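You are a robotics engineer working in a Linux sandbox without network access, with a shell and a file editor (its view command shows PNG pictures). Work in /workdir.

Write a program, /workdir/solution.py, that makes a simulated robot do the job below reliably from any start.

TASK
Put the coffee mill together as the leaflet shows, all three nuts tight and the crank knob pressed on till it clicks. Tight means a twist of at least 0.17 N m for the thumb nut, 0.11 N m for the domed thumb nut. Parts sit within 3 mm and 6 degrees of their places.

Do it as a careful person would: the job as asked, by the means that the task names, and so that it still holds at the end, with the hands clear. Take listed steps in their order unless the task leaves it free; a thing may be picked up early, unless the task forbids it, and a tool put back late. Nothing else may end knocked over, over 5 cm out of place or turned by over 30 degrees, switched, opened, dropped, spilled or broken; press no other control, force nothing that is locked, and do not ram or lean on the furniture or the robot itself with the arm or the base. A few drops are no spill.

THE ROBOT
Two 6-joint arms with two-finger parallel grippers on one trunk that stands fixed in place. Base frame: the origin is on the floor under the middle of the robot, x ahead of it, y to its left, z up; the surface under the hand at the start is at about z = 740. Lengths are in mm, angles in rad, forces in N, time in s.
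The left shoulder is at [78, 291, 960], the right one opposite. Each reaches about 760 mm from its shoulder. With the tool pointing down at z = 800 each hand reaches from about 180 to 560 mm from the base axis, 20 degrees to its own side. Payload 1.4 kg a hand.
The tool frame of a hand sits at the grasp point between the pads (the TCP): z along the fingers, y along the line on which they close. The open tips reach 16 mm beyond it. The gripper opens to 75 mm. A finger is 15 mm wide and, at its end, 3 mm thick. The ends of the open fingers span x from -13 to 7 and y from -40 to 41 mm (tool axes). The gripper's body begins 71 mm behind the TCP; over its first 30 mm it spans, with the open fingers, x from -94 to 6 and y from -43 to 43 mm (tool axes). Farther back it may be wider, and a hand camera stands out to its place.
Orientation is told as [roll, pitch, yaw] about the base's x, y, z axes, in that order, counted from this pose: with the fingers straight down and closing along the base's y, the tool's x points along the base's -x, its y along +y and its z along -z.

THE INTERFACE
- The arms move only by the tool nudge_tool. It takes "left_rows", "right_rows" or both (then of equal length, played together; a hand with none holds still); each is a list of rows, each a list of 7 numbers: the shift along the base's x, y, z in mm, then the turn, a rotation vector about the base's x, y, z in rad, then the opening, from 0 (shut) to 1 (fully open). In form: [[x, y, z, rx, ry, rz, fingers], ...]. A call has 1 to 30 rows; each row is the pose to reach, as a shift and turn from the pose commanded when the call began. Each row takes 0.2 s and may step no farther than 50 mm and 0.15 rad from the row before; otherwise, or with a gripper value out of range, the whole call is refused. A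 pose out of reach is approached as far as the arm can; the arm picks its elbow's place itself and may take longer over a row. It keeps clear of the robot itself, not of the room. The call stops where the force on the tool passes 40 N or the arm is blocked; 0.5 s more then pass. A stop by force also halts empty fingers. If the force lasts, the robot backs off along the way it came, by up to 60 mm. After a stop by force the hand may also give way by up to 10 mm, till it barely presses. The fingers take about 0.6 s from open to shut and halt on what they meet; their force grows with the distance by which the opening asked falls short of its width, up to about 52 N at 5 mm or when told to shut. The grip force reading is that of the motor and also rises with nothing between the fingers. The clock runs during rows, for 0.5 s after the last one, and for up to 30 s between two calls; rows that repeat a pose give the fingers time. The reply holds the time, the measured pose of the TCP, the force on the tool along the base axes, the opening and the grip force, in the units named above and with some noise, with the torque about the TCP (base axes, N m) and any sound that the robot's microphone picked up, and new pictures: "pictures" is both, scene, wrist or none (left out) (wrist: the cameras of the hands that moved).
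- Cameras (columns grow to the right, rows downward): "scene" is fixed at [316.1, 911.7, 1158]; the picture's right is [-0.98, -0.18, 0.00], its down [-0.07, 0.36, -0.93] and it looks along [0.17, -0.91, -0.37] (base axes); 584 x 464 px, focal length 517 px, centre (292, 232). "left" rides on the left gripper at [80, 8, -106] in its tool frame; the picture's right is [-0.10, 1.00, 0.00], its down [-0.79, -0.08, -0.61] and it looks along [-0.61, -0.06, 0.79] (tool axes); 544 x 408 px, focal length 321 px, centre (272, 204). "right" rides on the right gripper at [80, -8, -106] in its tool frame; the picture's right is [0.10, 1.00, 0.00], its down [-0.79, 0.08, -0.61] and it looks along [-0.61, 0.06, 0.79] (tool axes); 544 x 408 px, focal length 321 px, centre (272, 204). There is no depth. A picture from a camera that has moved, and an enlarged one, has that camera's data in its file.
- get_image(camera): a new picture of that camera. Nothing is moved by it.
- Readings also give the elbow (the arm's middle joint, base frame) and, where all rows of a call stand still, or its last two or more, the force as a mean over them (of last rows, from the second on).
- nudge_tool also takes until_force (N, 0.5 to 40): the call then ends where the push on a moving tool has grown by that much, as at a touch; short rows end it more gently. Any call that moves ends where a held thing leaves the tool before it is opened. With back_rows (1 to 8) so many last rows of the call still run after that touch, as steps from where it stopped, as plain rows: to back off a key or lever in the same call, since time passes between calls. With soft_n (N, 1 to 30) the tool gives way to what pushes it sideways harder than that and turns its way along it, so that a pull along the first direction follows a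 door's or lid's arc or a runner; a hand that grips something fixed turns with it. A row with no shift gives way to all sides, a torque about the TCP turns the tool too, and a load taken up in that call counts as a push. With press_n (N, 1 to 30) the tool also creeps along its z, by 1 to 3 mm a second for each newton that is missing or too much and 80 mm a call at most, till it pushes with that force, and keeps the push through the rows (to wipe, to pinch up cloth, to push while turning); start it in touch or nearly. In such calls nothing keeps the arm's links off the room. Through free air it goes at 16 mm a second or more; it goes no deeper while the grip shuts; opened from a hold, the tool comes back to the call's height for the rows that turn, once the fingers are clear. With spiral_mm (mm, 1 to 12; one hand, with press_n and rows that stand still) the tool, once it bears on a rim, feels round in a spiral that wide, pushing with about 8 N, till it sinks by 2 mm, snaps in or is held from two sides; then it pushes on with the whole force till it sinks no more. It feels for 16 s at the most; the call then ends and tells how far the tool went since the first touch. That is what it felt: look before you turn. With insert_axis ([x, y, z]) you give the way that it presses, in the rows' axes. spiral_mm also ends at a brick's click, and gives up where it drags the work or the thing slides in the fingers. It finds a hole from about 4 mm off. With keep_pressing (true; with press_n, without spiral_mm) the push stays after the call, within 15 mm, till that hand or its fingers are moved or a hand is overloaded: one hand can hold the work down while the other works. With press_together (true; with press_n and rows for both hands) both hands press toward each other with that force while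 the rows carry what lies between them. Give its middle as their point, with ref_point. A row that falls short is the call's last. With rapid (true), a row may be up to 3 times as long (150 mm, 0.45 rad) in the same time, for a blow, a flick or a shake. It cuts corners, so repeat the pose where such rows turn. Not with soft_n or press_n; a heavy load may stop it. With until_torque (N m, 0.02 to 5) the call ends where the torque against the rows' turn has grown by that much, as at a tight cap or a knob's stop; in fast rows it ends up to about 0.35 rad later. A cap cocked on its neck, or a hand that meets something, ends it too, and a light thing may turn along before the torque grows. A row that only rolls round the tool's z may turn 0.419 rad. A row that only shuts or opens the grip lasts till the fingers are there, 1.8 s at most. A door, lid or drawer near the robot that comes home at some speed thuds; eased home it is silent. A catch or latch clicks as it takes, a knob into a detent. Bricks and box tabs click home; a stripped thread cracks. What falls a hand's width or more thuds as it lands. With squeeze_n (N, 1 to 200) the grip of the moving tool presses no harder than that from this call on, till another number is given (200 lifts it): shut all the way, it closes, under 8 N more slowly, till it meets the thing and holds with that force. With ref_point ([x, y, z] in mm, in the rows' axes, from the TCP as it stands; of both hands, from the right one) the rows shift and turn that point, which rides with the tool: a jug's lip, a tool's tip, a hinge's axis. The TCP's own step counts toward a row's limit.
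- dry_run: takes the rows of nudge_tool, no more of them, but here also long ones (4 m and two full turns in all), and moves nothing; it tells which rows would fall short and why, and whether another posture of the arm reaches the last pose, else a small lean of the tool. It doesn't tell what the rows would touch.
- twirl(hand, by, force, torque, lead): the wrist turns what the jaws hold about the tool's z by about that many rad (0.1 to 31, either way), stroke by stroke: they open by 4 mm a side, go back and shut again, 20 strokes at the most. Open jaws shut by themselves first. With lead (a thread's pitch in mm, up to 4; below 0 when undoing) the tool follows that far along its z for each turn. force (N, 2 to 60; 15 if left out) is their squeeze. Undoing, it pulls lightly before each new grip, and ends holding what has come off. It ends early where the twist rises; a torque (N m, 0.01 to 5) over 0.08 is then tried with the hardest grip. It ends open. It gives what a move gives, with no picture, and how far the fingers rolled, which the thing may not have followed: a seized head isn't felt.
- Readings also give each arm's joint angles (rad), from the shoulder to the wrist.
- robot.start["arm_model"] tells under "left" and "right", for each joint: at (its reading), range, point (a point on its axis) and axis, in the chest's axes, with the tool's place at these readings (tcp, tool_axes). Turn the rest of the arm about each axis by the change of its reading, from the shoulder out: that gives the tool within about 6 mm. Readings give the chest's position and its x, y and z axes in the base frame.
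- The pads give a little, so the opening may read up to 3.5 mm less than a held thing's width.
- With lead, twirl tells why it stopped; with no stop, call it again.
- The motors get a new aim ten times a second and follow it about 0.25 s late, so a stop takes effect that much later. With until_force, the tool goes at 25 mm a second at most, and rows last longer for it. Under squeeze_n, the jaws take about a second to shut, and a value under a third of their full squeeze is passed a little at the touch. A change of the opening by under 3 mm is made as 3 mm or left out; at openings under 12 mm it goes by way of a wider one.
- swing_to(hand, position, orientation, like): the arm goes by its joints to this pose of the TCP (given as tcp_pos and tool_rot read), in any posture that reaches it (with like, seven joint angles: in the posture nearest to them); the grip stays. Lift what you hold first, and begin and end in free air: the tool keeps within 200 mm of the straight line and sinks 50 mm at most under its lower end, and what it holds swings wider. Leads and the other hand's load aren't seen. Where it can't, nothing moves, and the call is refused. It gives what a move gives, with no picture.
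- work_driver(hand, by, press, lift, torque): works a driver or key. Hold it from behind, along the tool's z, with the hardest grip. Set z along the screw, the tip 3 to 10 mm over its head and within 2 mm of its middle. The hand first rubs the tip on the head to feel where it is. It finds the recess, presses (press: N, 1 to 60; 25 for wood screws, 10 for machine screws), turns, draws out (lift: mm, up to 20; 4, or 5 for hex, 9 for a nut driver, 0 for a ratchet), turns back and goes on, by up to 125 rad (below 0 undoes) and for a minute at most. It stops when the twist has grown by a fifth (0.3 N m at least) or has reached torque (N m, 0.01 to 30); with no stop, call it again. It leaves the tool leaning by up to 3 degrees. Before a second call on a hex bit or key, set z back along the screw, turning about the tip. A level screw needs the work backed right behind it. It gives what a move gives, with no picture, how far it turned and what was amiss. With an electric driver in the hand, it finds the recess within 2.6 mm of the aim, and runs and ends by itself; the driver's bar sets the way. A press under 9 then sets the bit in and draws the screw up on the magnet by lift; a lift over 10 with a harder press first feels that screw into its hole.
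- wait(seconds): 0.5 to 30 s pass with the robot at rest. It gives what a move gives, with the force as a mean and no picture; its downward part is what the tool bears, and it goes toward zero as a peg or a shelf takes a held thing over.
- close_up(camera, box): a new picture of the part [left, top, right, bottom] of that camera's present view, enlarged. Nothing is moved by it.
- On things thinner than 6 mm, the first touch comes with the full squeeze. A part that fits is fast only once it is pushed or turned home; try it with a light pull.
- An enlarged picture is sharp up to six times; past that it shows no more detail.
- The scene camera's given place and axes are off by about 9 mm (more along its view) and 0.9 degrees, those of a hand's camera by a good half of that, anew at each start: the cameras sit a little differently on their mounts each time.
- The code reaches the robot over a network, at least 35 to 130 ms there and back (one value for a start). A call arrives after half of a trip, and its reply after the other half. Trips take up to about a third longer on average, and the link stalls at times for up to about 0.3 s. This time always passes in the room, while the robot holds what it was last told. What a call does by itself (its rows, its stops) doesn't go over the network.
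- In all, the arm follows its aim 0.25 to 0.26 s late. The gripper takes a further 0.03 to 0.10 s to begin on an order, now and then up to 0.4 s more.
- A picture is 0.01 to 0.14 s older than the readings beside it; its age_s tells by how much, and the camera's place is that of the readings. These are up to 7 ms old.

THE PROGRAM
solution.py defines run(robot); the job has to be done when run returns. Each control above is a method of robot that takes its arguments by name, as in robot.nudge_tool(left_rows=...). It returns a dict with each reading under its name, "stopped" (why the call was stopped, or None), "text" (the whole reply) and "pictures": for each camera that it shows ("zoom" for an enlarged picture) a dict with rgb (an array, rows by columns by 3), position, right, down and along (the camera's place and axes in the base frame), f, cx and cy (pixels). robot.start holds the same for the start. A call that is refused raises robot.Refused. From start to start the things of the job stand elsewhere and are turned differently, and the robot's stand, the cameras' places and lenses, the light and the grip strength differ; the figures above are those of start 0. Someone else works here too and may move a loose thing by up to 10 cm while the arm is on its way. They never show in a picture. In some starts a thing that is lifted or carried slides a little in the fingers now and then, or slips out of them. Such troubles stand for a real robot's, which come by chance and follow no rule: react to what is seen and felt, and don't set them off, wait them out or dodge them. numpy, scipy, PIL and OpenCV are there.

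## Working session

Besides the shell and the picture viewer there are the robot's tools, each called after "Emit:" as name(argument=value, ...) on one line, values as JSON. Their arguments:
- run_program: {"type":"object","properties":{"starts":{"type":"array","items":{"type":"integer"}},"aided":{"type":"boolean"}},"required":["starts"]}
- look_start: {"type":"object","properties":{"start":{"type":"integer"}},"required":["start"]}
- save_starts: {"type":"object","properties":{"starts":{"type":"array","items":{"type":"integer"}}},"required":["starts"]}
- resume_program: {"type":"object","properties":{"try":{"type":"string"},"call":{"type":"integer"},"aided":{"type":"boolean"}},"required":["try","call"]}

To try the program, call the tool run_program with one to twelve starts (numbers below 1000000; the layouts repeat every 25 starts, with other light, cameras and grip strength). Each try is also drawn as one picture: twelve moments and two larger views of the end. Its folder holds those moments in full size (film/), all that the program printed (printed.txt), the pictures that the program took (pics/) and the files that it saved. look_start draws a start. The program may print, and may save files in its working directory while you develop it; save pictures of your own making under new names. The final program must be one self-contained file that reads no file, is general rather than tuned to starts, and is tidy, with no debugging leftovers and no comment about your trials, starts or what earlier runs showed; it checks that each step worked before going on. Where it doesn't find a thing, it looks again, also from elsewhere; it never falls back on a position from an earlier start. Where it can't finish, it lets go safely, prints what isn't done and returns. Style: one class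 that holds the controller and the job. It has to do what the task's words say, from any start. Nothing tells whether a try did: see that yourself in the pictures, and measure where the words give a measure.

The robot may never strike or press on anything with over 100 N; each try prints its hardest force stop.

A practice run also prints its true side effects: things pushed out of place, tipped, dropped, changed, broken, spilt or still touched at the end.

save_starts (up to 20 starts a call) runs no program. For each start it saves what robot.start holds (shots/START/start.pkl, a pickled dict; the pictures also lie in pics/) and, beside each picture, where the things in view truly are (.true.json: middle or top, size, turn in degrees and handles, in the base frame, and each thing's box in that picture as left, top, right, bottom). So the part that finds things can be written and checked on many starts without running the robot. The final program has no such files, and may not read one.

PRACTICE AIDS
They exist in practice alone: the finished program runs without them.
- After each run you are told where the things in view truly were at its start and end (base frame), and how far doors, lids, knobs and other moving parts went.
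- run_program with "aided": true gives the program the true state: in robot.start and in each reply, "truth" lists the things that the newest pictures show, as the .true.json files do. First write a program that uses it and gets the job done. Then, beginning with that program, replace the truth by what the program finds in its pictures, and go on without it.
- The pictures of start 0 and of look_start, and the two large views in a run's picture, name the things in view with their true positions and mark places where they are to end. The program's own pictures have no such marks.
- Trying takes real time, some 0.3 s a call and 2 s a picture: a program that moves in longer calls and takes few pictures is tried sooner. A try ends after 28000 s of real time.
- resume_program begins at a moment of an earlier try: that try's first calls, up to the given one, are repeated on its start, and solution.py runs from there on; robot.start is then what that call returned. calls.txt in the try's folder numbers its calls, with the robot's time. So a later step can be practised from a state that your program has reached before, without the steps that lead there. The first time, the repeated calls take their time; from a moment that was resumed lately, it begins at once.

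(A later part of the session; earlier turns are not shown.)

```bash
cd /workdir && cat src/f_find.py; cat src/dev.py; cat exp/full.py
```

```text
    # ------------------------------------------------------------ looking

    def look(self, arm, picture=None):
        """A view from the hand's camera: of the given picture, or of a new one."""
        picture = picture or self.call('get_image', camera=arm.side)['pictures'][arm.side]
        arm.readings = joint_angles(arm.foot, camera_pose(picture) @ inverse(arm.mount))[0]
        view = make_view(picture, self.hand(arm) @ camera_mount(arm), self.hand(arm), arm.opening)
        view.arm, view.readings, view.push, view.slop = arm, arm.readings.copy(), arm.push.copy(), np.zeros(6)
        return view

    def showing(self, arm, thing, hand, opening):
        """The camera's view, and the edge points of a thing that it would show, with the hand at a pose."""
        lens = make_view(self.robot.start['pictures'][arm.side], hand @ camera_mount(arm), hand, opening)
        others = self.scenery(thing)
        return lens, outline(lens, self.body(thing), thing.pose, others, spacing=2)

    def look_at(self, arm, thing, margin):
        """A view enlarged to what should show of a thing, with a margin (mm); None if little should show."""
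        lens, edge = self.showing(arm, thing, self.hand(arm), arm.opening)
        if len(edge.pixels) < 10:
            return None
        low, high = edge.pixels.min(0) - margin * edge.scale, edge.pixels.max(0) + margin * edge.scale
        half = lens.size / 2 * np.clip(((high - low) / lens.size).max(), 0.2, 1)
        middle = np.clip((low + high) / 2, half, lens.size - half)
        window = [int(v) for v in (*(middle - half), *(middle + half))]
        return self.look(arm, self.call('close_up', camera=arm.side, box=window)['pictures']['zoom'])

    def match(self, view, thing, radius, spread, widths=(4, 3, 2, 0.8), starts=24):
        """Fit a thing with its riders to the view, within `radius` mm of where it is thought to be."""
        others, body = self.scenery(thing), self.body(thing)
        return refine(view, body, seek(view, body, thing.pose, radius, others), spread, others, widths, thing.pose, starts)

    def sight(self, arm, thing, radius=10, spread=None):
        """The pose at which a close look shows a thing, or None."""
        view = self.look_at(arm, thing, radius + 2)
        if view is None:
            return None
        if arm.held and arm.held.kind == 'hopper':
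            spread = HIDDEN_CASE
        fit = self.match(view, thing, radius, spread or DOUBTS.get(thing.kind, (6, 6, 1.5, 0.01, 0.01, 0.05)))
        return fit.pose if fit.support > 0.45 else None

    def sight_among(self, arm, thing, poses, spread):
        """The pose at which a look shows a part that can slide or swing through the given poses, or None."""
        view = self.look_at(arm, thing, max(length(carry(pose, thing.shape.middle) - carry(thing.pose, thing.shape.middle))
                                            for pose in poses) + 10)
        if view is None:
            return None
        others, body = self.scenery(thing), self.body(thing)
        fits = [refine(view, body, pose, spread, others, (3,)) for pose in poses]
        fits.sort(key=lambda fit: -(fit.support - 0.3) * math.sqrt(fit.count))
        fits = [refine(view, body, fit.pose, spread, others, (3, 2, 0.8), starts=24) for fit in fits[:3]]
        fit = max(fits, key=lambda fit: (fit.support - 0.3) * math.sqrt(fit.count))
        return fit.pose if fit.support > 0.5 else None

    def locate(self, arm, thing, radius=10):
        """Correct a thing's place by a close look; it is lost if it is not there."""
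        pose = self.sight(arm, thing, radius)
        if pose is None:
            self.lose(thing)
            raise Setback(f'the {thing.name} is not where it was')
        thing.lost = False
        self.put(thing, pose, thing.host)

    def check_turn(self, arm, thing):
        """See that the hopper's holes, or the crank's ends, lie as they are thought to."""
        view, others = self.look_at(arm, thing, 5), self.scenery(thing)
        poses = look_alikes(thing.kind, thing.pose)[:2]
        marks = [holes_seen([view], pose, others) / 4 if thing.kind == 'hopper'
                 else refine(view, self.body(thing), pose, DOUBTS['crank'], others).support for pose in poses]
        if marks[1] > marks[0] + 0.05:
            self.put(thing, poses[1])
            raise Setback(f'the {thing.name} lies the other way round')

    def sight_held(self, arm):
        """See how the thing lies between the fingers, in which it may have slid or tipped."""
        thing = arm.held
        body, others = self.body(thing), self.scenery(thing)
        tip = 0.015 if thing.kind == 'spindle' else 0.07
        spread = 4, 4, 2.5, tip, tip, 0.06 if thing.kind in ('case', 'drawer', 'spindle', 'hopper', 'crank') else 1e-3
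        view = self.look_at(arm, thing, 9)
        fits = [(self.match(view, thing, 6, spread), 0.0)] if view else []
        if view and fits[0][0].support < 0.8:
            fits += [(refine(view, body, view.tool @ turn(axis, angle) @ arm.grasp, spread, others, (4, 2, 0.8),
                             thing.pose, 24), 0.015) for axis in (0, 1) for angle in (-tip, tip)]
        if all(fit.support < 0.55 for fit, _ in fits):
            view = self.look_at(arm, thing, 35)
            fits += [(refine(view, body, raised(view.tool @ turn(1, angle) @ arm.grasp, -drop), spread, others,
                             (4, 2, 0.8), starts=24), 0.1)
                     for drop in range(0, 37, 4) for angle in (-0.15, 0, 0.15) if view]
        fits = [(fit.support - handicap, fit.pose) for fit, handicap in fits if fit.support - handicap > 0.45]
        if not fits:
            raise Setback(f'the {thing.name} does not show in the hand as it should')
        arm.grasp = inverse(self.hand(arm)) @ max(fits, key=lambda fit: fit[0])[1]

    def review(self, arm):
        """Check that the things in the hand camera's view are still where they were."""
        view = self.look(arm)
        for thing in self.loose():
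            if not thing.lost and not self.doubts(thing, thing.pose):
                fit = self.match(view, thing, 6, (5, 5, 3, 0.02, 0.02, 0.05), (3, 2), 1)
                if fit.count >= 25 and fit.support < 0.35:
                    self.lose(thing)
        if self.disturbed:
            raise Setback('something has been moved')

    # ------------------------------------------------------------ taking stock

    def tour(self, arm, offset=0.0):
        """Views of the table from a round of places."""
        with contextlib.suppress(Setback):
            self.park(self.other(arm))
        views = []
        for bearing, radius, yaw, pitch, opening in VIEWPOINTS[arm.side]:
            place = standing(*arm.foot[:2, 3], 990, (bearing + offset) * DEG) @ shift(radius)
            try:
                self.travel(arm, place @ pointing(yaw * DEG, pitch * DEG), opening, rest=2)
            except Setback:
                continue
            views.append(self.look(arm))
        return views

    def survey(self):
        """Calibrate the arms and find all things."""
        views = [self.look(arm, self.robot.start['pictures'][arm.side]) for arm in self.arms]
        for arm in self.arms:
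            views += self.tour(arm)
        self.take_stock(views)
        self.widen_bench()
        self.disturbed = any(thing.lost for thing in self.loose())

    def widen_bench(self):
        """Note the stretch of table that things have been found on, and how far back it goes."""
        self.seen += [carry(thing.pose, thing.shape.outline)[:, :2] for thing in self.loose() if not thing.lost]
        hull = ConvexHull(np.concatenate(self.seen))
        self.bench, self.back = hull.equations, hull.max_bound[0] + 10

    def search(self):
        """Look over the table, from other places each time, for the lost things; else they may be on their block."""
        views, offset = [], self.dice.uniform(-15, 15)
        lost = [thing for thing in self.loose() if thing.lost and thing.kind in LOOKS]
        for arm in sorted(self.arms, key=lambda arm: -arm.sign * sum(thing.pose[1, 3] for thing in lost)):
            if any(thing.lost for thing in lost):
                views += self.tour(arm, offset)
                for thing in lost:
                    if thing.lost:
                        self.find(thing, views)
        for name, seat in ON_THE_BLOCK.items():
            if self.things[name].lost:
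                self.put(self.things[name], self.things['block'].pose @ seat, self.things['block'])
        self.widen_bench()
        self.disturbed = False

    def take_stock(self, views):
        for arm in self.arms:
            arm.fingers = fit_mount([view for view in views if view.arm is arm and view.opening > 15], arm.mount)
            arm.calibration[11:] = arm.fingers.twist
        self.calibrate(views, [])
        self.calibrate(views, [sighting for kind in ('lid', 'hopper', 'ring', 'wheel', 'drawer')
                               for sighting in self.landmark(kind, views)])
        for names, radius in ((('lid', 'hopper', 'case', 'drawer', 'ring', 'wheel'), 15),
                              (('rack', 'block', 'knob', 'first nut', 'second nut', 'bush', 'crank', 'dome'), 5)):
            for name in names:
                thing = self.add(name, shift(z=-1e3))
                if name == 'block':
                    for rider, seat in ON_THE_BLOCK.items():
                        self.put(self.add(rider, thing.pose), thing.pose @ seat, thing)
                self.find(thing, views)
            fits = [(view, thing, self.match(view, thing, radius, (8, 8, 4, 0.02, 0.02, 0.05), (4, 2.5, 1.5), 1))
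                    for view in views for thing in self.loose() if not thing.lost and thing.kind != 'rack']
            self.calibrate(views, [found for found in fits if found[2].support > 0.7 and found[2].count > 20])
            for thing in self.loose():
                self.put(thing, thing.pose)

    def landmark(self, kind, views):
        """Sightings of one thing in single views, which need no calibration."""
        fits = []
        for view in views:
            score, pose = vote([view], kind, count=1)[0]
            fit = refine(view, alone(SHAPES[kind]), pose, (15, 15, 15, 0.05, 0.05, 0.08), widths=(5, 3, 2))
            if score > 0.45 and fit.support > 0.72:
                fits.append((view, fit))
        groups = [[(view, fit) for view, fit in fits if length((fit.pose - centre.pose)[:2, 3]) < 75]
                  for _, centre in fits]
        group = max(groups, key=lambda group: sum(fit.support for _, fit in group), default=[])
        mark = Record(kind='lid' if kind == 'hopper' else kind)
        for _, fit in group:
            mark.pose = standing(*fit.pose[:2, 3], TABLE, yaw_of(fit.pose))
        return [(view, mark, fit) for view, fit in group]

    def find(self, thing, views):
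        """Put a thing where the views show it best; it counts as lost while that is in doubt."""
        others = self.scenery(thing, *[other for other in self.things.values() if other.lost])
        body, hopper = self.body(thing), self.things.get('hopper')
        top = hopper if hopper and hopper.host is thing else thing
        height = (top.pose - thing.pose)[2, 3]
        company = [other.pose[:2, 3] for other in self.loose()
                   if other is not thing and other.kind in GRIPS and not other.lost]
        places = []
        for score, pose in vote(views, top.kind, others, z=TABLE + height):
            apart = min(length(pose[:2, 3] - place) for place in company) if len(company) > 4 else 0
            places.append((score - 0.1 * self.doubts(thing, pose) - np.clip(apart - 140, 0, 150) / 500,
                           raised(pose, -height)))
        rated = []
        for score, pose in places:
            for option in look_alikes(thing.kind, pose) if score > max(rival for rival, _ in places) - 0.15 else ():
                fits = [refine(view, body, option, (3, 3, 1.5, 0.01, 0.01, 0.04), others, (4,)) for view in views]
                support = sum(fit.support * fit.count for fit in fits) / (10 + sum(fit.count for fit in fits))
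                if thing.kind == 'case':
                    support += 0.6 * (opening_seen(views, option, others) if len(body) == 1
                                      else math.cos(yaw_of(option) - yaw_of(thing.pose)) / 4)
                if thing.kind == 'hopper':
                    support += 0.1 * holes_seen(views, option, others)
                rated.append((score + support, option))
        score, pose = max(rated, key=lambda option: option[0])
        rivals = [rival for rival, option in rated
                  if length(carry(option, thing.shape.middle) - carry(pose, thing.shape.middle)) > 30]
        self.put(thing, pose)
        thing.lost = score < LOOKS[thing.kind][2] or thing.kind in GRIPS and thing.kind != 'nut' and max(
            rivals, default=0) > score - 0.08
        return rated

    def calibrate(self, views, sightings):
        """Adjust the arms' calibrations and the things' places until the (view, thing, fit) sightings agree."""
        things = list(dict.fromkeys(thing for _, thing, _ in sightings))
        columns, size = {}, 0
        for group, count in ((self.arms, 17), (things, 3), (views, 6)):
            for item in group:
                columns[item], size = np.arange(size, size + count), size + count
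        measured = []
        for view, thing, fit in sightings:
            axes = both_axes(view.camera[:3, :3])
            measured.append((view, thing, inverse(view.camera) @ fit.pose,
                             loosened(axes.T @ fit.information @ axes, (0.25, 0.25, 0.8, 0.003, 0.003, 0.002))))

        def frames_of(view):
            return joint_frames(true_foot(view.arm), link_angles(view.arm, view.readings, view.push) + view.slop)

        def hold(index, stiffness, miss):
            normal[np.ix_(index, index)] += stiffness
            pull[index] -= stiffness @ miss

        for tolerance in (1e5, 3000, 300, 30, 12, 12):
            normal, pull = np.eye(size) * 1e-6, np.zeros(size)
            for arm in self.arms:
                hold(columns[arm], np.diag(CALIBRATION_SPREAD ** -2), arm.calibration - CALIBRATION_MEAN)
                hold(columns[arm][11:], arm.fingers.information, arm.calibration[11:] - arm.fingers.twist)
            for view in views:
                hold(columns[view], np.eye(6) / 0.0017 ** 2, view.slop)
            for view, thing, relative, information in measured:
                frames = frames_of(view)
                camera = frames[-1] @ camera_mount(view.arm)
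                seen, axes = camera @ relative, both_axes(camera[:3, :3])
                is_round = not LOOKS[thing.kind][1]
                miss = twist_between(standing(*thing.pose[:3, 3], yaw_of(seen)) if is_round else thing.pose, seen)
                joints = joint_effects(frames, seen[:3, 3])
                effects = np.c_[rigid_effects(frames[0][:3, 3], np.eye(3), seen[:3, 3])[:, :5], joints,
                                rigid_effects(camera[:3, 3], frames[-1][:3, :3], seen[:3, 3]),
                                -np.eye(6)[:, [0, 1, 5]] * (1, 1, not is_round), joints]
                weight = axes @ information @ axes.T
                weight /= 1 + miss @ weight @ miss / tolerance
                index = np.r_[columns[view.arm], columns[thing], columns[view]]
                normal[np.ix_(index, index)] += effects.T @ weight @ effects
                pull[index] -= effects.T @ weight @ miss
            step = np.linalg.solve(normal, pull)
            for arm in self.arms:
                arm.calibration = arm.calibration + step[columns[arm]]
            for view in views:
                view.slop = view.slop + step[columns[view]]
            for thing in things:
                x, y, yaw = step[columns[thing]]
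                thing.pose = displaced(thing.pose, np.array([x, y, 0, 0, 0, yaw]))
        for view in views:
            view.tool = frames_of(view)[-1]
            view.camera = view.tool @ camera_mount(view.arm)


# ================= dev harness =================
import pickle, time, os, re, traceback
import sys, types
sys.modules['devmod']=types.ModuleType('devmod'); sys.modules['devmod'].Record=Record; Record.__module__='devmod'
np.set_printoptions(precision=1,suppress=True,linewidth=190)
TN={'coffee mill case':'case','mill drawer':'drawer','grinding ring':'ring','spindle':'spindle','hopper':'hopper','hopper lid':'lid','bush':'bush','setting wheel':'wheel','crank':'crank','washer':'washer','thumb nut':'nut','domed thumb nut':'dome','crank knob':'knob'}
def tpose(t):
    T=standing(*t['centre'][:2],t['foot_top_z'][0],t['yaw']*DEG)
    return T@shift(-41.6,0,0) if t['name']=='crank' else T
def ps(T): return f"({T[0,3]:.1f},{T[1,3]:.1f},{T[2,3]:.1f} y{yaw_of(T)/DEG:.1f} t{T[0,2]/DEG:.1f},{T[1,2]/DEG:.1f})"
def hs(T): return f"({T[0,3]:.0f},{T[1,3]:.0f},{T[2,3]:.0f} y{math.atan2(-T[0,1],T[1,1])/DEG:.0f} p{math.acos(min(1,-T[2,2]))/DEG:.0f})"
def drawn(view,items,others=()):
    im=view.rgb[...,::-1].copy()
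    for p in outline(view,items,np.eye(4),others,7).pixels: cv2.circle(im,(int(p[0]*16-8),int(p[1]*16-8)),12,(0,255,0),-1,cv2.LINE_AA,4)
    return im
def packed(p): return {**p,'rgb':cv2.imencode('.png',np.asarray(p['rgb']))[1]}
LOG=[None]
class Dev(MillBuilder):
    n=0; t=0; depth=0; quiet=False
    def __init__(s,robot):
        s.truth={}; super().__init__(robot); s.note(robot.start); s.cpu=time.process_time()
    def log(s,*a):
        if LOG[0] is None: LOG[0]=open('log.txt','a')
        print(f'[{s.n} {s.t:.0f}s]'+' '*s.depth,*a,file=LOG[0],flush=True)
    def note(s,r):
        seen={}
        for t in r.get('truth') or ():
            if t['name'] in TN: seen.setdefault(TN[t['name']],{})[tuple(t['centre'])]=t
        for k,v in seen.items(): s.truth[k]=(s.n,list(v.values()))
    def tr(s,name):
        n,l=s.truth.get(name.split()[-1],(0,[]))
        return f'T@{s.n-n}'+''.join(f"({t['centre'][0]:.0f},{t['centre'][1]:.0f},{t['foot_top_z'][0]:.0f} y{t['yaw']:.0f} t{t['tilt']:.0f})" for t in l)
    def call(s,control,**a):
        try: r=super().call(control,**a)
        except Setback as e: s.log('REFUSED',e); raise
        s.n+=1; s.t=r.get('time_s',s.t); s.last={k:v for k,v in r.items() if k!='pictures'}; s.note(r)
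        extra=[l for l in r['text'].split('\n') if not re.match(r'(left|right)_|time_s|chest|(left|right) joints allow|truth|stops so far',l) and l.strip()] if control not in('close_up','get_image','dry_run') else []
        if r.get('stopped') or extra: s.log('!!',control,r.get('stopped'),str(extra)[:300])
        return r
    def save(s,tag):
        d={k:v for k,v in vars(s).items() if k!='robot'}; st=getattr(s,'start0',None) or s.robot.start
        d['start0']={'pictures':{k:{**p,'rgb':np.zeros_like(p['rgb'])} for k,p in st['pictures'].items()}}
        pickle.dump(d,open(f'ck_{s.n:04d}_{tag}.pkl','wb'))
    @classmethod
    def load(c,robot,fn):
        s=c.__new__(c); vars(s).update(pickle.load(open(fn,'rb')))
        class R:
            start=s.start0
            def __getattr__(self,k): return getattr(robot,k)
        s.robot=R(); return s
    def sight_among(s,arm,thing,poses,spread):
        p=super().sight_among(arm,thing,poses,spread)
        s.log('scan',arm.side[0],thing.name,p is not None and (ps(p),(inverse(thing.host.pose)@p)[:3,3]),s.tr(thing.name))
        if s.lastview is not None: cv2.imwrite(f'v{s.n:04d}_scan_{thing.kind}.jpg',drawn(s.lastview,[(sh,(thing.pose if p is None else p)@q) for sh,q in s.body(thing)],s.scenery(thing)),[1,80])
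        s.lastview=None; return p
    def look_at(s,*a):
        v=super().look_at(*a); Dev.lastview=v; vars(s).pop('lastview',None); return v
    def match(s,view,thing,radius,spread,widths=(4,3,2,.8),starts=24):
        f=super().match(view,thing,radius,spread,widths,starts)
        if len(widths)==4:
            d=twist_between(thing.pose,f.pose)*[1,1,1,57,57,57]
            s.log('see',view.arm.side[0],thing.name+('*' if view.arm.held is thing else ''),f'{f.support:.2f}/{f.count}','d',d,ps(f.pose),s.tr(thing.name))
            cv2.imwrite(f'v{s.n:04d}_{thing.kind}.jpg',drawn(view,[(sh,f.pose@p) for sh,p in s.body(thing)],s.scenery(thing)),[1,80])
        elif len(widths)==2 and f.count>=20 and f.support<.5:
            s.log('review',thing.name,f'{f.support:.2f}/{f.count}',ps(thing.pose),s.tr(thing.name))
            cv2.imwrite(f'v{s.n:04d}_review_{thing.kind}.jpg',drawn(view,s.scenery()),[1,80])
        return f
    def find(s,t,views):
        r=super().find(t,views); s.log('find',t.name,'/'.join(f'{x*100:.0f}' for x in sorted([x[0] for x in r],reverse=True)[:3]),'LOST' if t.lost else '',ps(t.pose),s.tr(t.name)); return r
    def take_stock(s,views):
        s.keep(views,'survey'); super().take_stock(views)
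    def keep(s,views,tag):
        st=s.robot.start
        pickle.dump(dict(start={**{k:v for k,v in st.items() if k!='pictures'},'pictures':{k:packed(p) for k,p in st['pictures'].items()}},truth=[t for n,l in s.truth.values() for t in l]+(st.get('truth') or []),
            log=[dict(side=v.arm.side,pic=packed(v.picture),push=v.push,opening=v.opening) for v in views]),open(tag+'.pkl','wb'))
    def look(s,arm,picture=None):
        picture=picture or s.call('get_image',camera=arm.side)['pictures'][arm.side]
        v=super().look(arm,picture); v.picture=picture; return v
    def attempt(s,thing,step):
        s.save(thing.name.replace(' ','')); s.log('=====',thing.name,f'cpu {time.process_time()-s.cpu:.0f}')
        def logged(t):
            try: return step(t)
            except Setback as e: s.log('SETBACK',thing.name,e,'<',' '.join(f.name for f in traceback.extract_tb(e.__traceback__)[1:] if f.name!='wrapper')); raise
            except Exception: s.log('CRASH',traceback.format_exc()); raise
        return super().attempt(thing,logged)
    def follow(s,arm,poses,**k):
        r=super().follow(arm,poses,**k)
        if k.get('rapid') and k.get('touching'): s.log('stroke',f'Tz {arm.twist} op {arm.opening}',hs(s.hand(arm)))
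        return r
    def withdraw(s,arm):
        if not(arm.held and arm.retreat is not None): return super().withdraw(arm)
        goal=s.solve(arm,arm.retreat)[0]; super().withdraw(arm); w=arm.weight; arm.weight=1; p=s.sag(arm,arm.aim); arm.weight=w
        s.log('weigh',arm.held.kind,w,'miss',(goal-s.angles(arm))*1e3,'perN',p*1e3)
    def sight_held(s,arm):
        super().sight_held(arm); s.scenery(); s.log('held',ps(arm.held.pose))
    def offset(s,arm,pose):
        o=super().offset(arm,pose)
        if getattr(s,'lastoff',None)!=s.n: s.log('at',o)
        s.lastoff=s.n; return o
    def grip(s,arm,opening,**k):
        r=super().grip(arm,opening,**k)
        if opening==0 and k.get('squeeze_n')!=30: s.log('grip',arm.side[0],k,arm.opening,hs(s.hand(arm)))
        return r
    def scene(s,p,r=110):
        c=s.robot.start['pictures']['scene']; Y=np.array([c['right'],c['down'],c['along']])@(np.array(p)-c['position']); u,v=Y[:2]/Y[2]*c['f']+[c['cx'],c['cy']]; w=r*c['f']/Y[2]
        s.call('close_up',camera='scene',box=[int(max(0,u-w*1.26)),int(max(0,v-w)),int(min(584,u+w*1.26)),int(min(464,v+w))])
def traced(name,show=None,result=None):
    def wrapper(s,*a,**k):
        if show: s.log(name,show(s,*a,**k))
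        s.depth+=1
        try: r=getattr(MillBuilder,name)(s,*a,**k)
        finally: s.depth-=1
        if result: s.log(name,'->',result(r))
        return r
    setattr(Dev,name,wrapper)
traced('pick',lambda s,arm,t,g:f'{arm.side} {t.name} {hs(t.pose@g.pose)}')
traced('set_down',lambda s,arm,p,h=None:ps(p))
traced('let_go',lambda s,arm,*a:hs(s.hand(arm)))
traced('relay',lambda s,t:t.name)
traced('search',lambda s:[t.name for t in s.things.values() if t.lost])
traced('choose_site',None,ps); traced('choose_dock',None,ps)
traced('slide_on',lambda s,arm,m,w,t:f'{w} {hs(s.hand(arm))}',str); traced('lower',lambda s,*a:'',str)
traced('caught',None,str); traced('unshifted',None,str); traced('rise',None,lambda r:r and round(r,1)); traced('sight_drawer',None,lambda r:round(r,1)); traced('free_arc',None,lambda r:np.array(r)/DEG)
for name in('shut_drawer','tighten','take_crank','press_knob','confirm','tidy_up','put_drawer_in'): traced(name,lambda s,*a:'')
def run(robot):
    s=Dev(robot)
    try: s.build()
    except Exception: s.log('CRASH',traceback.format_exc()); print(traceback.format_exc()[-600:])
    s.log('END',f'cpu {time.process_time()-s.cpu:.0f}'); s.scene(s.things['case'].pose[:3,3]+(0,0,110),130); s.log(*[n+s.tr(n) for n in s.truth])
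```

```bash
cd /workdir && cat tools/vw.py tools/ck.py tools/t9.py tools/lg.sh tools/dry.py tools/dryall.sh; ls runs/047_start123
```

```text
from ck import *
def logged(run):
    """(call, side, name, held, support, pose, truth) of each sighting"""
    out=[]
    for l in open(f'/workdir/runs/{run}/log.txt'):
        m=re.match(r'\[(\d+) \d+s\] *see (\w) ([a-z ]+?)(\*?) ([\d.]+)/\d+ d \[.*?\] \(([-\d.]+),([-\d.]+),([-\d.]+) y([-\d.]+) t([-\d.]+),([-\d.]+)\) T@(\d+)(.*)',l)
        if m:
            x,y,z,yaw,a,b=map(float,m.groups()[5:11]); T=[tuple(map(float,t)) for t in re.findall(r'\(([-\d]+),([-\d]+),([-\d]+) y([-\d]+) t(\d+)\)',m[13])]
            out.append(Record(n=int(m[1]),side=m[2],name=m[3],held=bool(m[4]),support=float(m[5]),pose=displaced(standing(x,y,z,yaw*DEG),np.array([0,0,0,-b*DEG,a*DEG,0])),truth=min(T,key=lambda t:math.hypot(t[0]-x,t[1]-y)) if T and m[12]=='0' else None))
    return out
def viewof(s,run,n,side,opening):
    fn=picfile(run,n); a=s.arms[side=='r']; a.opening=opening
    return MillBuilder.look(s,a,pic(fn))

@functools.lru_cache(None)
def picmap(run):
    F=sorted([f for f in glob.glob(f'/workdir/runs/{run}/pics/*.png') if '/000_' not in f],key=lambda f:int(f.split('/')[-1].split('_')[0]))
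    C=[int(l.split()[0]) for l in open(f'/workdir/runs/{run}/calls.txt') if 'close_up' in l or 'get_image' in l]
    assert len(F)==len(C),(len(F),len(C)); return dict(zip(C,F))
def picfile(run,n): return picmap(run)[n]
from sv import *
from PIL import Image
def ck(run,n=None):
    f=sorted(glob.glob(f'/workdir/runs/{run}/ck_*.pkl')); f=[x for x in f if n is None or int(x.split('ck_')[1][:4])<=n][-1]
    return Dev.load(None,f)
def pic(fn):
    p=json.load(open(fn.replace('.png','.json'))); p['rgb']=np.array(Image.open(fn).convert('RGB')); return p
from sv import *
def why(s,arm,pose,opening,cloud):
    angles,room=s.solve(arm,pose); hulls=hand_hulls(round(opening))
    corners=np.concatenate([h.corners for h in hulls[:-1]]); read=joint_frames(arm.foot,angles-arm.calibration[5:11])[-1]
    bulk=carry(pose,np.r_[corners[corners[:,2]<-30],hulls[-1].corners]); near=cloud[(np.abs(cloud-carry(pose,(-20,0,-90)))<190).all(1)]
    return np.array([(room-.07)*100+4,body_distance(carry(read,hand_wires(round(opening),False)))-9,body_distance(carry(read,[(87,9*arm.sign,-124)]))-25,hull_distance(hulls,carry(inverse(pose),near)),bulk[:,2].min()-TABLE,s.leaflet_distance(bulk)])
if __name__=='__main__':
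  from top import *
  for a in sys.argv[1:]:
    n,name=a.split(':'); name={'n1':'first nut','n2':'second nut'}.get(name,name); s=setup(int(n)); t=s.things[name]; r=GRIPS[t.kind]; cloud=s.cloud(t,*([s.things['spindle']] if name=='washer' else []))
    print(a,ps(t.pose),'dist',[round(length((t.pose-x.foot)[:2,3])) for x in s.arms],'back',round(s.back))
    L=sorted([(-(w:=np.min([why(s,arm,p@g.pose,g.opening,cloud) for p in lift_from(upright(t.pose))],0)).min(),arm.side[0],pi,hs(t.pose@g.pose),str(w.round())) for arm in s.arms for g in r.grasps for pi in [g.handicap]])
    for l in L[:2]: print('   ',*l[1:])
#!/bin/bash
# lg.sh run first last [width] : log lines by call number
awk -v a=$2 -v b=$3 '{n=substr($1,2)+0} n>=a&&n<=b' /workdir/runs/$1/log.txt | grep -v ' held (\|weigh\|lower $\|confirm' | sed -E 's/^\[([0-9]+) [0-9]+s\] */\1 /; s/T@0//; s/\[ +/[/g; s/  +/ /g; s/\{.squeeze_n.: ([0-9]+)\}/\1/; s/ d \[[^]]*\]//' | cut -c1-${4:-130} | awk '/ at \[/{sub(/^.* at /,""); printf "%s",$0; next} /stroke/{printf "%s ",$4; next} {print}'
"""offline kinematic dry run: dry.py [-v] starts"""
from sv import *
import io,contextlib
V='-v' in sys.argv
class Dry(MillBuilder):
    t=0; depth=0
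    def log(s,*a):
        s.lines.append(f'[{s.t:.0f}s c{time.process_time()-s.c0:.0f}]'+' '*s.depth+' '.join(map(str,a)))
        if V: print(s.lines[-1],file=sys.stderr)
    def call(s,control,**a):
        s.t+=.15
        if control!='nudge_tool': return {}
        arm=s.arms['right_rows' in a]; rows=a[arm.side+'_rows']; s.t+=.5+.2*len(rows); op=rows[-1][6]*75; r={'stopped':None,'text':''}
        if abs(op-arm.asked)>1:
            s.t+=.6; arm.opening=op
            if op==0 and a.get('squeeze_n'):
                s.t+=.5; arm.opening=s.w-1 if arm.side=='left' or s.cur.kind!='knob' or s.cur.host is None else 40
                r['heard']='snap'
        return r
    def drive(s,arm,path,opening=None,touching=False,rest=1,**o):
        r=super().drive(arm,path,opening,True,rest,**o); arm.push=np.zeros(6); arm.readings=path[-1]-arm.calibration[5:11]; arm.aim=arm.readings.copy()
        if o.get('rapid') and touching:
            arm.twist=.05+max(0,s.cur.turned-6.2)*8 ; arm.twist=min(arm.twist,.25 if not s.hard else .4)
        return r
    def grip(s,arm,opening,**o):
        s.hard=o.get('squeeze_n')==200; return super().grip(arm,opening,**o)
    def shows(s,arm,thing):
        lens=make_view(s.robot.start['pictures'][arm.side],s.hand(arm)@camera_mount(arm),s.hand(arm),arm.opening); o=s.scenery(thing)
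        return len(outline(lens,s.body(thing),thing.pose,o,spacing=2).pixels)
    def sight(s,arm,thing,radius=10,spread=None):
        n=s.shows(arm,thing); s.t+=.2
        if n<40: s.log('POORVIEW',thing.name,n,arm.side,hs(s.hand(arm)))
        return thing.pose if n>=10 else None
    def sight_among(s,arm,thing,poses,spread):
        return s.sight(arm,thing)
    def sight_held(s,arm):
        n=s.shows(arm,arm.held); s.t+=.2
        if n<25: s.log('POORVIEW held',arm.held.name,n)
    def check_turn(s,arm,thing): pass
    def review(s,arm): s.t+=.2
    def travel(s,arm,goal,opening=None,**o):
        try: return super().travel(arm,goal,opening,**o)
        except Setback:
            from t9 import why
            w=arm.opening if arm.held else max(opening or 0,arm.opening); cloud=np.r_[s.cloud(*[arm.held] if arm.held else []),s.partner_cloud(arm)]; tree=cKDTree(cloud)
            f=lambda p:(why(s,arm,p,w,cloud).round(),round(s.load_clearance(arm,p,tree)))
            s.log('NOWAY from',hs(s.hand(arm)),*f(s.hand(arm)),'to',hs(goal),*f(goal))
            if V:
                R=[]
                for path in s.routes(arm,s.angles(arm),s.solve(arm,goal)[0]):
                    P=[s.hand(arm,a) for a in path]; P=[p for p in P if min(length((p-goal)[:3,3]),length((p-P[0])[:3,3]))>60] or P
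                    g=[min(s.clearance(arm,p,w,cloud),s.load_clearance(arm,p,tree)) for p in P]; R.append((min(g),len(R),P[np.argmin(g)]))
                g,i,p=max(R,key=lambda r:r[0]); s.log(' best',round(g),i,hs(p),*f(p))
            raise
    def search(s):
        for t in s.things.values(): t.lost=False
        s.disturbed=False
    def survey(s): s.t=60
    def pick(s,arm,t,g): s.cur=t; s.w=g.width; s.log('pick',arm.side,t.name,hs(t.pose@g.pose)); super().pick(arm,t,g)
    def attempt(s,thing,step):
        s.log('=====',thing.name); s.cur=thing
        def logged(t):
            try: return step(t)
            except Setback as e: s.nset=getattr(s,'nset',0)+1; assert s.nset<5,'too many'; s.log('SETBACK',thing.name,e,'<',' '.join(f.name for f in traceback.extract_tb(e.__traceback__)[1:] if f.name!='wrapper')); raise
        return super().attempt(thing,logged)
def tr(name,show=None,result=None):
    def wrapper(s,*a,**k):
        if show: s.log(name,show(s,*a,**k))
        s.depth+=1
        try: r=getattr(MillBuilder,name)(s,*a,**k)
        finally: s.depth-=1
        if result: s.log(name,'->',result(r))
        return r
    setattr(Dry,name,wrapper)
tr('set_down',lambda s,arm,p,h=None:ps(p)); tr('let_go',lambda s,arm,*a:hs(s.hand(arm))); tr('relay',lambda s,t:t.name)
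tr('choose_site',None,ps); tr('choose_dock',None,ps); tr('free_arc',None,lambda r:np.array(r)/DEG); tr('slide_on',lambda s,*a:'')
def setup(n,cls=Dry):
    s,views,T,pegs=loadsv(n,cls); d=pickle.load(open(f'/workdir/viz/cal{n}.pkl','rb')); s.lines=[]; s.c0=time.process_time()
    s.things=d['things']
    for t in s.things.values(): t.fitted=False
    for a,c in zip(s.arms,d['cal']): a.calibration=c; a.aim=a.readings.copy(); a.asked=a.opening
    for t in s.loose():
        t.shape=SHAPES[t.kind]
        k={'first nut':'nut','second nut':'nut2'}.get(t.name,t.name)
        if k in T: s.put(t,d['M']@T[k])
        t.lost=False
    o=np.concatenate([carry(t.pose,t.shape.outline) for t in s.loose()])
    s.bench,s.back=ConvexHull(o[:,:2]).equations,o[:,0].max()+10
    return s
if __name__=='__main__':
  for n in [int(a) for a in sys.argv[1:] if a!='-v']:
    s=setup(n); s.log('case',ps(s.things['case'].pose)); b=io.StringIO()
    try:
        with contextlib.redirect_stdout(b): s.build()
    except Exception: s.log('CRASH',traceback.format_exc()[-900:] if getattr(s,'nset',0)<5 else 'too many')
    open(f'/workdir/viz/dry{n}.txt','w').write('\n'.join(s.lines))
    c=lambda k:sum(k in l for l in s.lines)
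    print(n,f'{s.t:.0f}s cpu{time.process_time()-s.c0:.0f}','relays',c('relay'),'casemoves',c(' case ('),'setbacks',c('SETBACK'),'poor',c('POORVIEW'),'crash',c('CRASH'),b.getvalue().split('\n')[-2:][0][:70],flush=True)
#!/bin/bash
# dryall.sh starts... : two at a time
cd /workdir/tools; A=(); B=(); i=0; for n in "$@"; do if ((i++%2)); then A+=($n); else B+=($n); fi; done
OMP_NUM_THREADS=1 python dry.py ${A[@]} > /tmp/d1.txt 2>&1 & sleep 3; OMP_NUM_THREADS=1 python dry.py ${B[@]} > /tmp/d2.txt 2>&1; wait; sort /tmp/d1.txt /tmp/d2.txt | cut -c1-110
calls.txt
ck_0024_drawer.pkl
ck_0096_case.pkl
ck_0117_ring.pkl
ck_0142_spindle.pkl
ck_0169_hopper.pkl
ck_0199_firstnut.pkl
ck_0287_secondnut.pkl
ck_0394_lid.pkl
ck_0423_bush.pkl
ck_0448_wheel.pkl
ck_0473_crank.pkl
ck_0503_washer.pkl
ck_0533_dome.pkl
ck_0696_knob.pkl
film
film.png
log.txt
pics
printed.txt
solution.py
survey.pkl
v0027_dome.jpg
v0033_dome.jpg
v0035_dome.jpg
v0041_dome.jpg
v0044_review_drawer.jpg
v0057_drawer.jpg
v0063_drawer.jpg
v0065_drawer.jpg
v0066_case.jpg
v0073_case.jpg
v0082_case.jpg
v0083_scan_drawer.jpg
v0084_case.jpg
v0086_case.jpg
v0087_scan_drawer.jpg
v0088_case.jpg
v0094_case.jpg
v0095_scan_drawer.jpg
v0096_case.jpg
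v0099_case.jpg
v0105_case.jpg
v0107_case.jpg
v0113_case.jpg
v0115_case.jpg
v0116_scan_drawer.jpg
v0117_case.jpg
v0120_ring.jpg
v0126_ring.jpg
v0128_ring.jpg
v0129_case.jpg
v0141_case.jpg
v0142_ring.jpg
v0146_spindle.jpg
v0152_spindle.jpg
v0155_spindle.jpg
v0156_case.jpg
v0168_case.jpg
v0169_spindle.jpg
v0172_case.jpg
v0175_hopper.jpg
v0182_hopper.jpg
v0185_hopper.jpg
v0186_case.jpg
v0198_case.jpg
v0199_hopper.jpg
v0202_nut.jpg
v0208_nut.jpg
v0210_nut.jpg
v0211_case.jpg
v0223_case.jpg
v0224_nut.jpg
v0226_case.jpg
v0286_case.jpg
v0287_nut.jpg
v0290_nut.jpg
v0296_nut.jpg
v0298_nut.jpg
v0299_case.jpg
v0313_case.jpg
v0314_nut.jpg
v0316_case.jpg
v0393_case.jpg
v0394_nut.jpg
v0397_lid.jpg
v0403_lid.jpg
v0405_lid.jpg
v0406_case.jpg
v0407_spindle.jpg
v0421_case.jpg
v0422_spindle.jpg
v0423_lid.jpg
v0426_bush.jpg
v0432_bush.jpg
v0434_bush.jpg
v0435_case.jpg
v0436_spindle.jpg
v0446_case.jpg
v0447_spindle.jpg
v0448_bush.jpg
v0451_wheel.jpg
v0458_wheel.jpg
v0460_wheel.jpg
v0461_case.jpg
v0462_spindle.jpg
v0471_case.jpg
v0472_spindle.jpg
v0473_wheel.jpg
v0476_crank.jpg
v0483_crank.jpg
v0485_crank.jpg
v0486_case.jpg
v0487_spindle.jpg
v0501_case.jpg
v0502_spindle.jpg
v0503_crank.jpg
v0506_washer.jpg
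v0514_washer.jpg
v0516_washer.jpg
v0517_case.jpg
v0518_spindle.jpg
v0531_case.jpg
v0532_spindle.jpg
v0533_washer.jpg
v0536_dome.jpg
v0542_dome.jpg
v0544_dome.jpg
v0545_case.jpg
v0546_spindle.jpg
v0556_case.jpg
v0557_spindle.jpg
v0558_dome.jpg
v0560_case.jpg
v0561_spindle.jpg
v0562_scan_crank.jpg
v0567_case.jpg
v0568_spindle.jpg
v0694_case.jpg
v0695_spindle.jpg
v0696_dome.jpg
```

```bash
cd /workdir && for n in 123 100 101 103 113 120 121 122 106 124 102 115; do echo "## $n"; grep SETBACK runs/047_start$n/log.txt | sed -E 's/^\[([0-9]+) [0-9]+s\] */\1 /' | cut -c1-170 | awk '{k=$0; sub(/^[0-9]+ /,"",k); if(k!=p)print; p=k}' | head -8; tail -1 runs/047_start$n/log.txt | grep -o 'spindleT@[^ ]* [^ ]* [^ ]*\|crankT@[^ ]* [^ ]* [^ ]*\|caseT@[^ ]* [^ ]* [^ ]*' | tr '\n' ' '; echo; done
```

```text
## 123
44 SETBACK drawer something has been moved < finish_drawer put_drawer_in fetch pick review
697 SETBACK knob no clear way for the left hand < finish_part fit fetch pick travel
caseT@0(345,163,740 y-118 t0) spindleT@0(344,161,800 y-44 t1) crankT@0(317,129,897 y-131 t5) 
## 100
136 SETBACK case the left arm fell short < finish_case settle_case stand_case set_down let_go grip grip send
138 SETBACK case neither hand can push the drawer < finish_case shut_drawer
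caseT@0(338,192,740 y-125 t0) spindleT@0(569,-70,748 y-82 t0) crankT@0(350,409,740 y85 t0) 
## 101
353 SETBACK second nut the fingers missed the second nut < finish_part fit fetch relay pick
357 SETBACK second nut something has been moved < finish_part fit fetch pick review
380 SETBACK second nut there is no free spot for the second nut < finish_part fit fetch relay
caseT@0(365,135,740 y-117 t0) spindleT@0(365,134,800 y-28 t0) crankT@0(507,291,740 y89 t0) 
## 103
134 SETBACK ring stopped in row 4 (left hand): the held thing left the tool; the commanded pose is now the measured one < finish_part fit fetch relay pick withdraw withdr
369 SETBACK second nut there is no free spot for the second nut < finish_part fit fetch relay
caseT@0(382,144,740 y-110 t0) spindleT@0(382,143,800 y-112 t0) crankT@0(306,323,740 y-95 t0) 
## 113
93 SETBACK ring stopped in row 7 (left hand): the held thing left the tool; the commanded pose is now the measured one < finish_part fit fetch pick withdraw withdraw go d
514 SETBACK crank the fingers missed the crank < finish_part fit fetch relay pick
519 SETBACK crank the crank is not where it was < finish_part fit fetch relay pick locate
529 SETBACK crank there is no free spot for the crank < finish_part fit fetch relay
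caseT@0(395,153,740 y-87 t0) spindleT@0(395,153,800 y6 t0) crankT@0(195,371,740 y-88 t0) 
## 120
43 SETBACK drawer neither hand can take the drawer to its seat < finish_drawer put_drawer_in fetch
268 SETBACK hopper the hopper does not go on < finish_part fit
719 SETBACK crank something has been moved < finish_part fit fetch pick review
983 SETBACK knob the right arm fell short < finish_part press_knob ease_crank grip grip send
caseT@0(374,64,740 y-90 t0) spindleT@0(374,63,800 y-89 t1) crankT@0(376,20,896 y-88 t5) 
## 121
115 SETBACK ring something has been moved < finish_part fit fetch pick review
153 SETBACK spindle something has been moved < finish_part fit fetch pick review
565 SETBACK washer the right hand cannot reach its goal < finish_part fit let_go withdraw withdraw go
caseT@0(397,170,740 y-108 t0) spindleT@0(397,170,800 y-19 t1) crankT@0(385,129,897 y-107 t4) 
## 122
52 SETBACK drawer stopped in row 5 (left hand): the held thing left the tool; the commanded pose is now the measured one < finish_drawer put_drawer_in dock_case stand_cas
689 SETBACK dome no clear way for the left hand < finish_part fit fetch pick travel
caseT@0(374,151,740 y-101 t0) spindleT@0(374,151,800 y-102 t1) crankT@0(365,110,897 y-102 t4) 
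## 106
373 SETBACK second nut the second nut does not go on < finish_part fit
566 SETBACK wheel stopped in row 7 (right hand): the held thing left the tool; the commanded pose is now the measured one < finish_part fit fetch pick withdraw withdraw g
caseT@0(344,88,740 y-125 t0) spindleT@0(344,88,800 y-35 t0) crankT@0(321,54,898 y-125 t4) 
## 124
189 SETBACK ring stopped in row 7 (right hand): the held thing left the tool; the commanded pose is now the measured one < finish_part fit fetch pick withdraw withdraw go
caseT@0(354,71,740 y-117 t0) spindleT@0(353,72,800 y-27 t0) crankT@0(334,34,897 y-117 t4) 
## 102
209 SETBACK first nut something has been moved < finish_part fit fetch pick review
caseT@0(385,147,740 y-116 t0) spindleT@0(385,147,800 y-26 t1) crankT@0(366,109,897 y-116 t4) 
## 115
27 SETBACK drawer something has been moved < finish_drawer put_drawer_in dock_case stand_case relay pick review
caseT@0(367,116,740 y-104 t0) spindleT@0(367,115,800 y-106 t1) crankT@0(358,74,897 y-103 t5) 
```

```bash
cd /workdir && cat src/c_wfind.py | sed -n 1,60p; cat tools/sv.py
```

```text
# ---------------------------------------------------------------- searching the table

CELL = 2.0
WHOLE_TABLE = np.array([(130.0, -420.0), (790.0, 560.0)])
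# Colours against the table's, as logarithms of red / green, blue / green and green: mean and spread.
RED = ((1.05, -0.17, -1.5), (0.3, 0.25, 0.8))
BRASS = ((0.25, -1.1, -0.6), (0.17, 0.4, 0.7))
BLUE = ((-0.42, 0.58, -1.2), (0.25, 0.22, 0.7))
BLACK = ((0.0, 0.03, -1.4), (0.07, 0.14, 0.45))
STEEL = ((0.0, 0.0, -0.3), (0.07, 0.14, 0.7))
WOOD = ((0.36, -0.35, -1.2), (0.16, 0.35, 0.7))
DARK_WOOD = ((0.19, -0.08, -1.1), (0.08, 0.16, 0.4))
# For each kind of thing: its colour, into how many like sectors it divides as seen from above
# (0 if it is round), and the score from which it counts as found.
LOOKS = {'lid': (BRASS, 0, 1.2), 'hopper': (RED, 4, 1.1), 'case': (WOOD, 4, 0.8), 'rack': (WOOD, 2, 0.7),
         'drawer': (WOOD, 1, 1.1), 'block': (WOOD, 1, 0.9), 'ring': (BLACK, 0, 1.2), 'wheel': (BLACK, 0, 1.2),
         'knob': (DARK_WOOD, 0, 1.1), 'nut': (BRASS, 0, 1.0), 'bush': (BLUE, 0, 1.2), 'crank': (STEEL, 1, 1.0),
         'dome': (STEEL, 0, 1.1), 'washer': (BRASS, 0, 1.2)}
# How far a close look may correct a thing's pose, where that differs from the rule: shifts and turns.
DOUBTS = {'case': (6, 6, 3, 0.02, 0.02, 0.03), 'spindle': (4, 4, 2, 0.008, 0.008, 0.05),
          'crank': (4, 4, 2, 0.015, 0.03, 0.08)}
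HIDDEN_CASE = 4, 4, 1.5, 0.002, 0.002, 0.0005
ON_THE_BLOCK = {'spindle': shift(z=8), 'washer': shift(0, -52, 33)}
# Places to look from: bearing and distance from the arm's foot, the hand's yaw and pitch, its opening.
VIEWPOINTS = {'left': [(30, 320, -90, 0, 40), (30, 260, -60, 30, 20), (0, 410, -95, 0, 0), (-15, 320, 90, 0, 0),
                       (-30, 320, -30, 0, 0), (-60, 260, 60, 30, 0)],
              'right': [(0, 320, 60, 15, 40), (30, 320, -90, 0, 20), (60, 320, -60, 30, 0), (45, 320, 80, 0, 0),
                        (25, 410, 70, 10, 0), (10, 320, 30, 20, 0)]}


def uncovered(view, blockers):
    """A mask of the pixels that neither the robot nor the (shape, pose) pairs cover."""
    ground = on_level(view, np.dstack(np.meshgrid(*[np.arange(2, size - 2) for size in view.size])), TABLE)
    mask = np.pad(~behind_platform(ground, view.camera[:3, 3]), 2).astype(np.uint8)
    pieces = [carry(view.tool, hull.corners) for hull in view.hulls[:-1]]
    for piece in pieces + [carry(pose, piece) for shape, pose in blockers for piece in shape.pieces]:
        piece = piece[carry(inverse(view.camera), piece)[:, 2] > 10]
        if len(piece):
            cv2.fillConvexPoly(mask, cv2.convexHull(project(view, piece).astype(np.int32)), 0)
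    return cv2.erode(mask, np.ones((5, 5), np.uint8)).astype(np.float32)


def level_grid(area, z, cell):
    return np.dstack(np.broadcast_arrays(*np.meshgrid(*[np.arange(*span, cell) for span in area.T]), z))


def tints(view):
    """The picture's colours against the table's, which is the commonest light grey on its level."""
    logs = np.log(view.rgb.astype(np.float32) + 4)
    pixels = project(view, level_grid(WHOLE_TABLE, TABLE, 8))
    seen = sample(logs, pixels)[sample(uncovered(view, ()), pixels) > 0.5]
    grey = seen[np.ptp(seen, axis=1) < 0.3]
    if len(grey) > 20:
        logs -= np.median(grey[grey[:, 1] > np.percentile(grey[:, 1], 95) - 0.35], axis=0)
    return np.dstack([logs[..., 0] - logs[..., 1], logs[..., 2] - logs[..., 1], logs[..., 1]])


def colour_match(view, colour):
"""offline survey data"""
import sys,glob,pickle,json,time
sys.path.insert(0,'/workdir/tools')
open('/workdir/viz/all.py','w').write(''.join(open(f).read() for f in sorted(glob.glob('/workdir/src/[a-z]_*.py'))+['/workdir/src/dev.py']))
exec(compile(open('/workdir/viz/all.py').read(),'/workdir/viz/all.py','exec'))
from mont import mont
TN['spindle block']='block'
def loadsv(n,cls=None):
    d=pickle.load(open(sorted(glob.glob(f'/workdir/runs/*_start{n}/survey.pkl'))[-1],'rb'))
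    for p in list(d['start']['pictures'].values())+[l['pic'] for l in d['log']]: p['rgb']=cv2.imdecode(p['rgb'],1)
    s=(cls or MillBuilder)(Record(start=d['start'])); views=[]
    for l in d['log']:
        a=s.arms[l['side']=='right']; a.push=l['push']; a.opening=l['opening']; views.append(s.look(a,picture=l['pic']))
    T={}
    for t in d['truth']:
        k=TN.get(t['name'])
        if k=='nut' and k in T and length(T[k][:2,3]-t['centre'][:2])>8: k='nut2'
        if k and k not in T: T[k]=tpose(t)
    if 'spindle' in T: T['block']=standing(*T['spindle'][:2,3],740,yaw_of(T['spindle']))
    pegs=[t['centre'] for t in d['truth'] if t['name']=='bamboo peg']
    return s,views,T,pegs
```

```bash
cd /workdir && tools/lg.sh 047_start123 690 720 150 | head -30; echo; tools/lg.sh 047_start122 680 700 150 | head -20; echo; tools/lg.sh 047_start113 505 535 150 | head -30; echo;  tools/lg.sh 047_start101 345 385 150 | head -40
```

```text
694 see l case 0.71/1540 (353.3,157.6,740.4 y-119.6 t-0.2,-1.3) (345,163,740 y-118 t0)
695 see l spindle 0.72/869 (353.7,156.4,800.1 y-121.9 t-0.6,-1.3) (344,161,800 y-44 t1)
696 see l dome 0.98/473 (352.6,153.0,918.6 y-125.1 t-0.3,-1.1) (344,160,917 y-162 t1)
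696 rise -> 1.1
696 ===== knob cpu 271
696 pick left knob (250,60,771 y-60 p13)
697 SETBACK knob no clear way for the left hand < finish_part fit fetch pick travel
697 pick left knob (250,61,771 y-75 p13)
697 SETBACK knob no clear way for the left hand < finish_part fit fetch pick travel
697 pick left knob (250,60,771 y-60 p13)
697 SETBACK knob no clear way for the left hand < finish_part fit fetch pick travel
697 pick left knob (250,60,771 y-60 p13)
697 SETBACK knob no clear way for the left hand < finish_part fit fetch pick travel
697 pick left knob (250,60,771 y-60 p13)
697 SETBACK knob no clear way for the left hand < finish_part fit fetch pick travel
697 pick left knob (250,60,771 y-60 p13)
697 SETBACK knob no clear way for the left hand < finish_part fit fetch pick travel
697 pick left knob (250,60,771 y-60 p13)
697 SETBACK knob no clear way for the left hand < finish_part fit fetch pick travel
697 pick left knob (250,60,771 y-60 p13)
697 SETBACK knob no clear way for the left hand < finish_part fit fetch pick travel
697 pick left knob (250,61,771 y-75 p13)
697 SETBACK knob no clear way for the left hand < finish_part fit fetch pick travel
697 pick left knob (250,60,771 y-60 p13)
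697 SETBACK knob no clear way for the left hand < finish_part fit fetch pick travel
697 pick left knob (250,61,771 y-75 p13)
697 SETBACK knob no clear way for the left hand < finish_part fit fetch pick travel
697 pick left knob (250,60,771 y-60 p13)
697 SETBACK knob no clear way for the left hand < finish_part fit fetch pick travel
697 tidy_up 

[-2. 0.6 -4.7][-0.5 -0.1 -8.6]682 slide_on -> True
[0.1 0.1 -1.6]683 lower -> True
683 let_go (377,147,933 y-24 p11)
687 see l case 0.66/1475 (376.8,146.5,741.5 y-102.3 t0.6,0.0) (373,151,740 y-101 t0)
688 see l spindle 0.74/1134 (376.6,148.0,803.1 y-99.5 t0.8,-0.9) (373,151,800 y-99 t0)
689 see l washer 0.83/208 (378.0,145.6,915.0 y-99.0 t0.5,-0.0) (373,150,913 y-114 t8)
689 rise -> -2.0
689 ===== dome cpu 317
689 pick left dome (487,2,760 y-15 p25)
689 SETBACK dome no clear way for the left hand < finish_part fit fetch pick travel
689 pick left dome (487,2,760 y-0 p25)
692 see l dome 0.90/354 (489.6,1.7,741.6 y-0.0 t0.3,-0.0) (487,10,740 y-14 t0)
695 grip l 200 22.2 (487,1,762 y-0 p25)
698 see l dome* 0.93/291 (487.4,2.5,784.3 y0.1 t-1.1,1.1) (485,13,782 y-14 t0)
700 see l dome* 0.93/291 (376.3,149.0,954.3 y-23.7 t1.9,-1.4) (372,153,951 y-38 t2)

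507 see l crank 0.72/468 (184.3,417.7,739.8 y-81.6 t0.3,0.6) (200,371,740 y-82 t0)
513 grip l 200 0.0 (206,335,764 y8 p19)
514 SETBACK crank the fingers missed the crank < finish_part fit fetch relay pick
516 relay crank
516 pick left crank (203,335,766 y8 p20)
518 review crank 0.37/144 (184.3,417.7,739.8 y-81.6 t0.3,0.6) (195,371,740 y-88 t0)
519 see l crank 0.34/327 (177.0,424.2,739.7 y-81.6 t0.3,0.5) (195,371,740 y-88 t0)
519 SETBACK crank the crank is not where it was < finish_part fit fetch relay pick locate
519 search ['crank']
529 find crank 120/105/89 (187.6,415.3,740.0 y-89.5 t0.0,0.0) (195,371,740 y-88 t0)
529 relay crank
529 SETBACK crank there is no free spot for the crank < finish_part fit fetch relay
529 relay crank
529 SETBACK crank there is no free spot for the crank < finish_part fit fetch relay
529 relay crank
529 SETBACK crank there is no free spot for the crank < finish_part fit fetch relay
529 relay crank
529 SETBACK crank there is no free spot for the crank < finish_part fit fetch relay
529 relay crank
529 SETBACK crank there is no free spot for the crank < finish_part fit fetch relay
529 relay crank
529 SETBACK crank there is no free spot for the crank < finish_part fit fetch relay
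529 relay crank
529 SETBACK crank there is no free spot for the crank < finish_part fit fetch relay
529 relay crank
529 SETBACK crank there is no free spot for the crank < finish_part fit fetch relay
529 relay crank
529 SETBACK crank there is no free spot for the crank < finish_part fit fetch relay
529 relay crank
529 SETBACK crank there is no free spot for the crank < finish_part fit fetch relay

347 see l second nut 0.94/324 (677.0,18.3,741.8 y-0.0 t0.3,-0.2) (387,65,834 y125 t0)(674,27,740 y58 t0)
352 grip l 200 0.0 (666,27,761 y-30 p46)
353 SETBACK second nut the fingers missed the second nut < finish_part fit fetch relay pick
355 pick left second nut (669,23,771 y-30 p47)
357 review second nut 0.24/94 (677.0,18.3,741.8 y-0.0 t0.3,-0.2) (387,65,834 y125 t0)(721,16,740 y17 t0)
357 SETBACK second nut something has been moved < finish_part fit fetch pick review
357 search ['second nut']
367 find second nut 73/69 LOST (721.9,14.0,740.0 y0.0 t0.0,0.0) (387,65,834 y125 t0)(721,16,740 y17 t0)
380 find second nut 90/64 LOST (725.9,8.0,740.0 y0.0 t0.0,0.0) (387,65,834 y125 t0)(721,16,740 y17 t0)
380 relay second nut
380 SETBACK second nut there is no free spot for the second nut < finish_part fit fetch relay
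380 search ['second nut']
```

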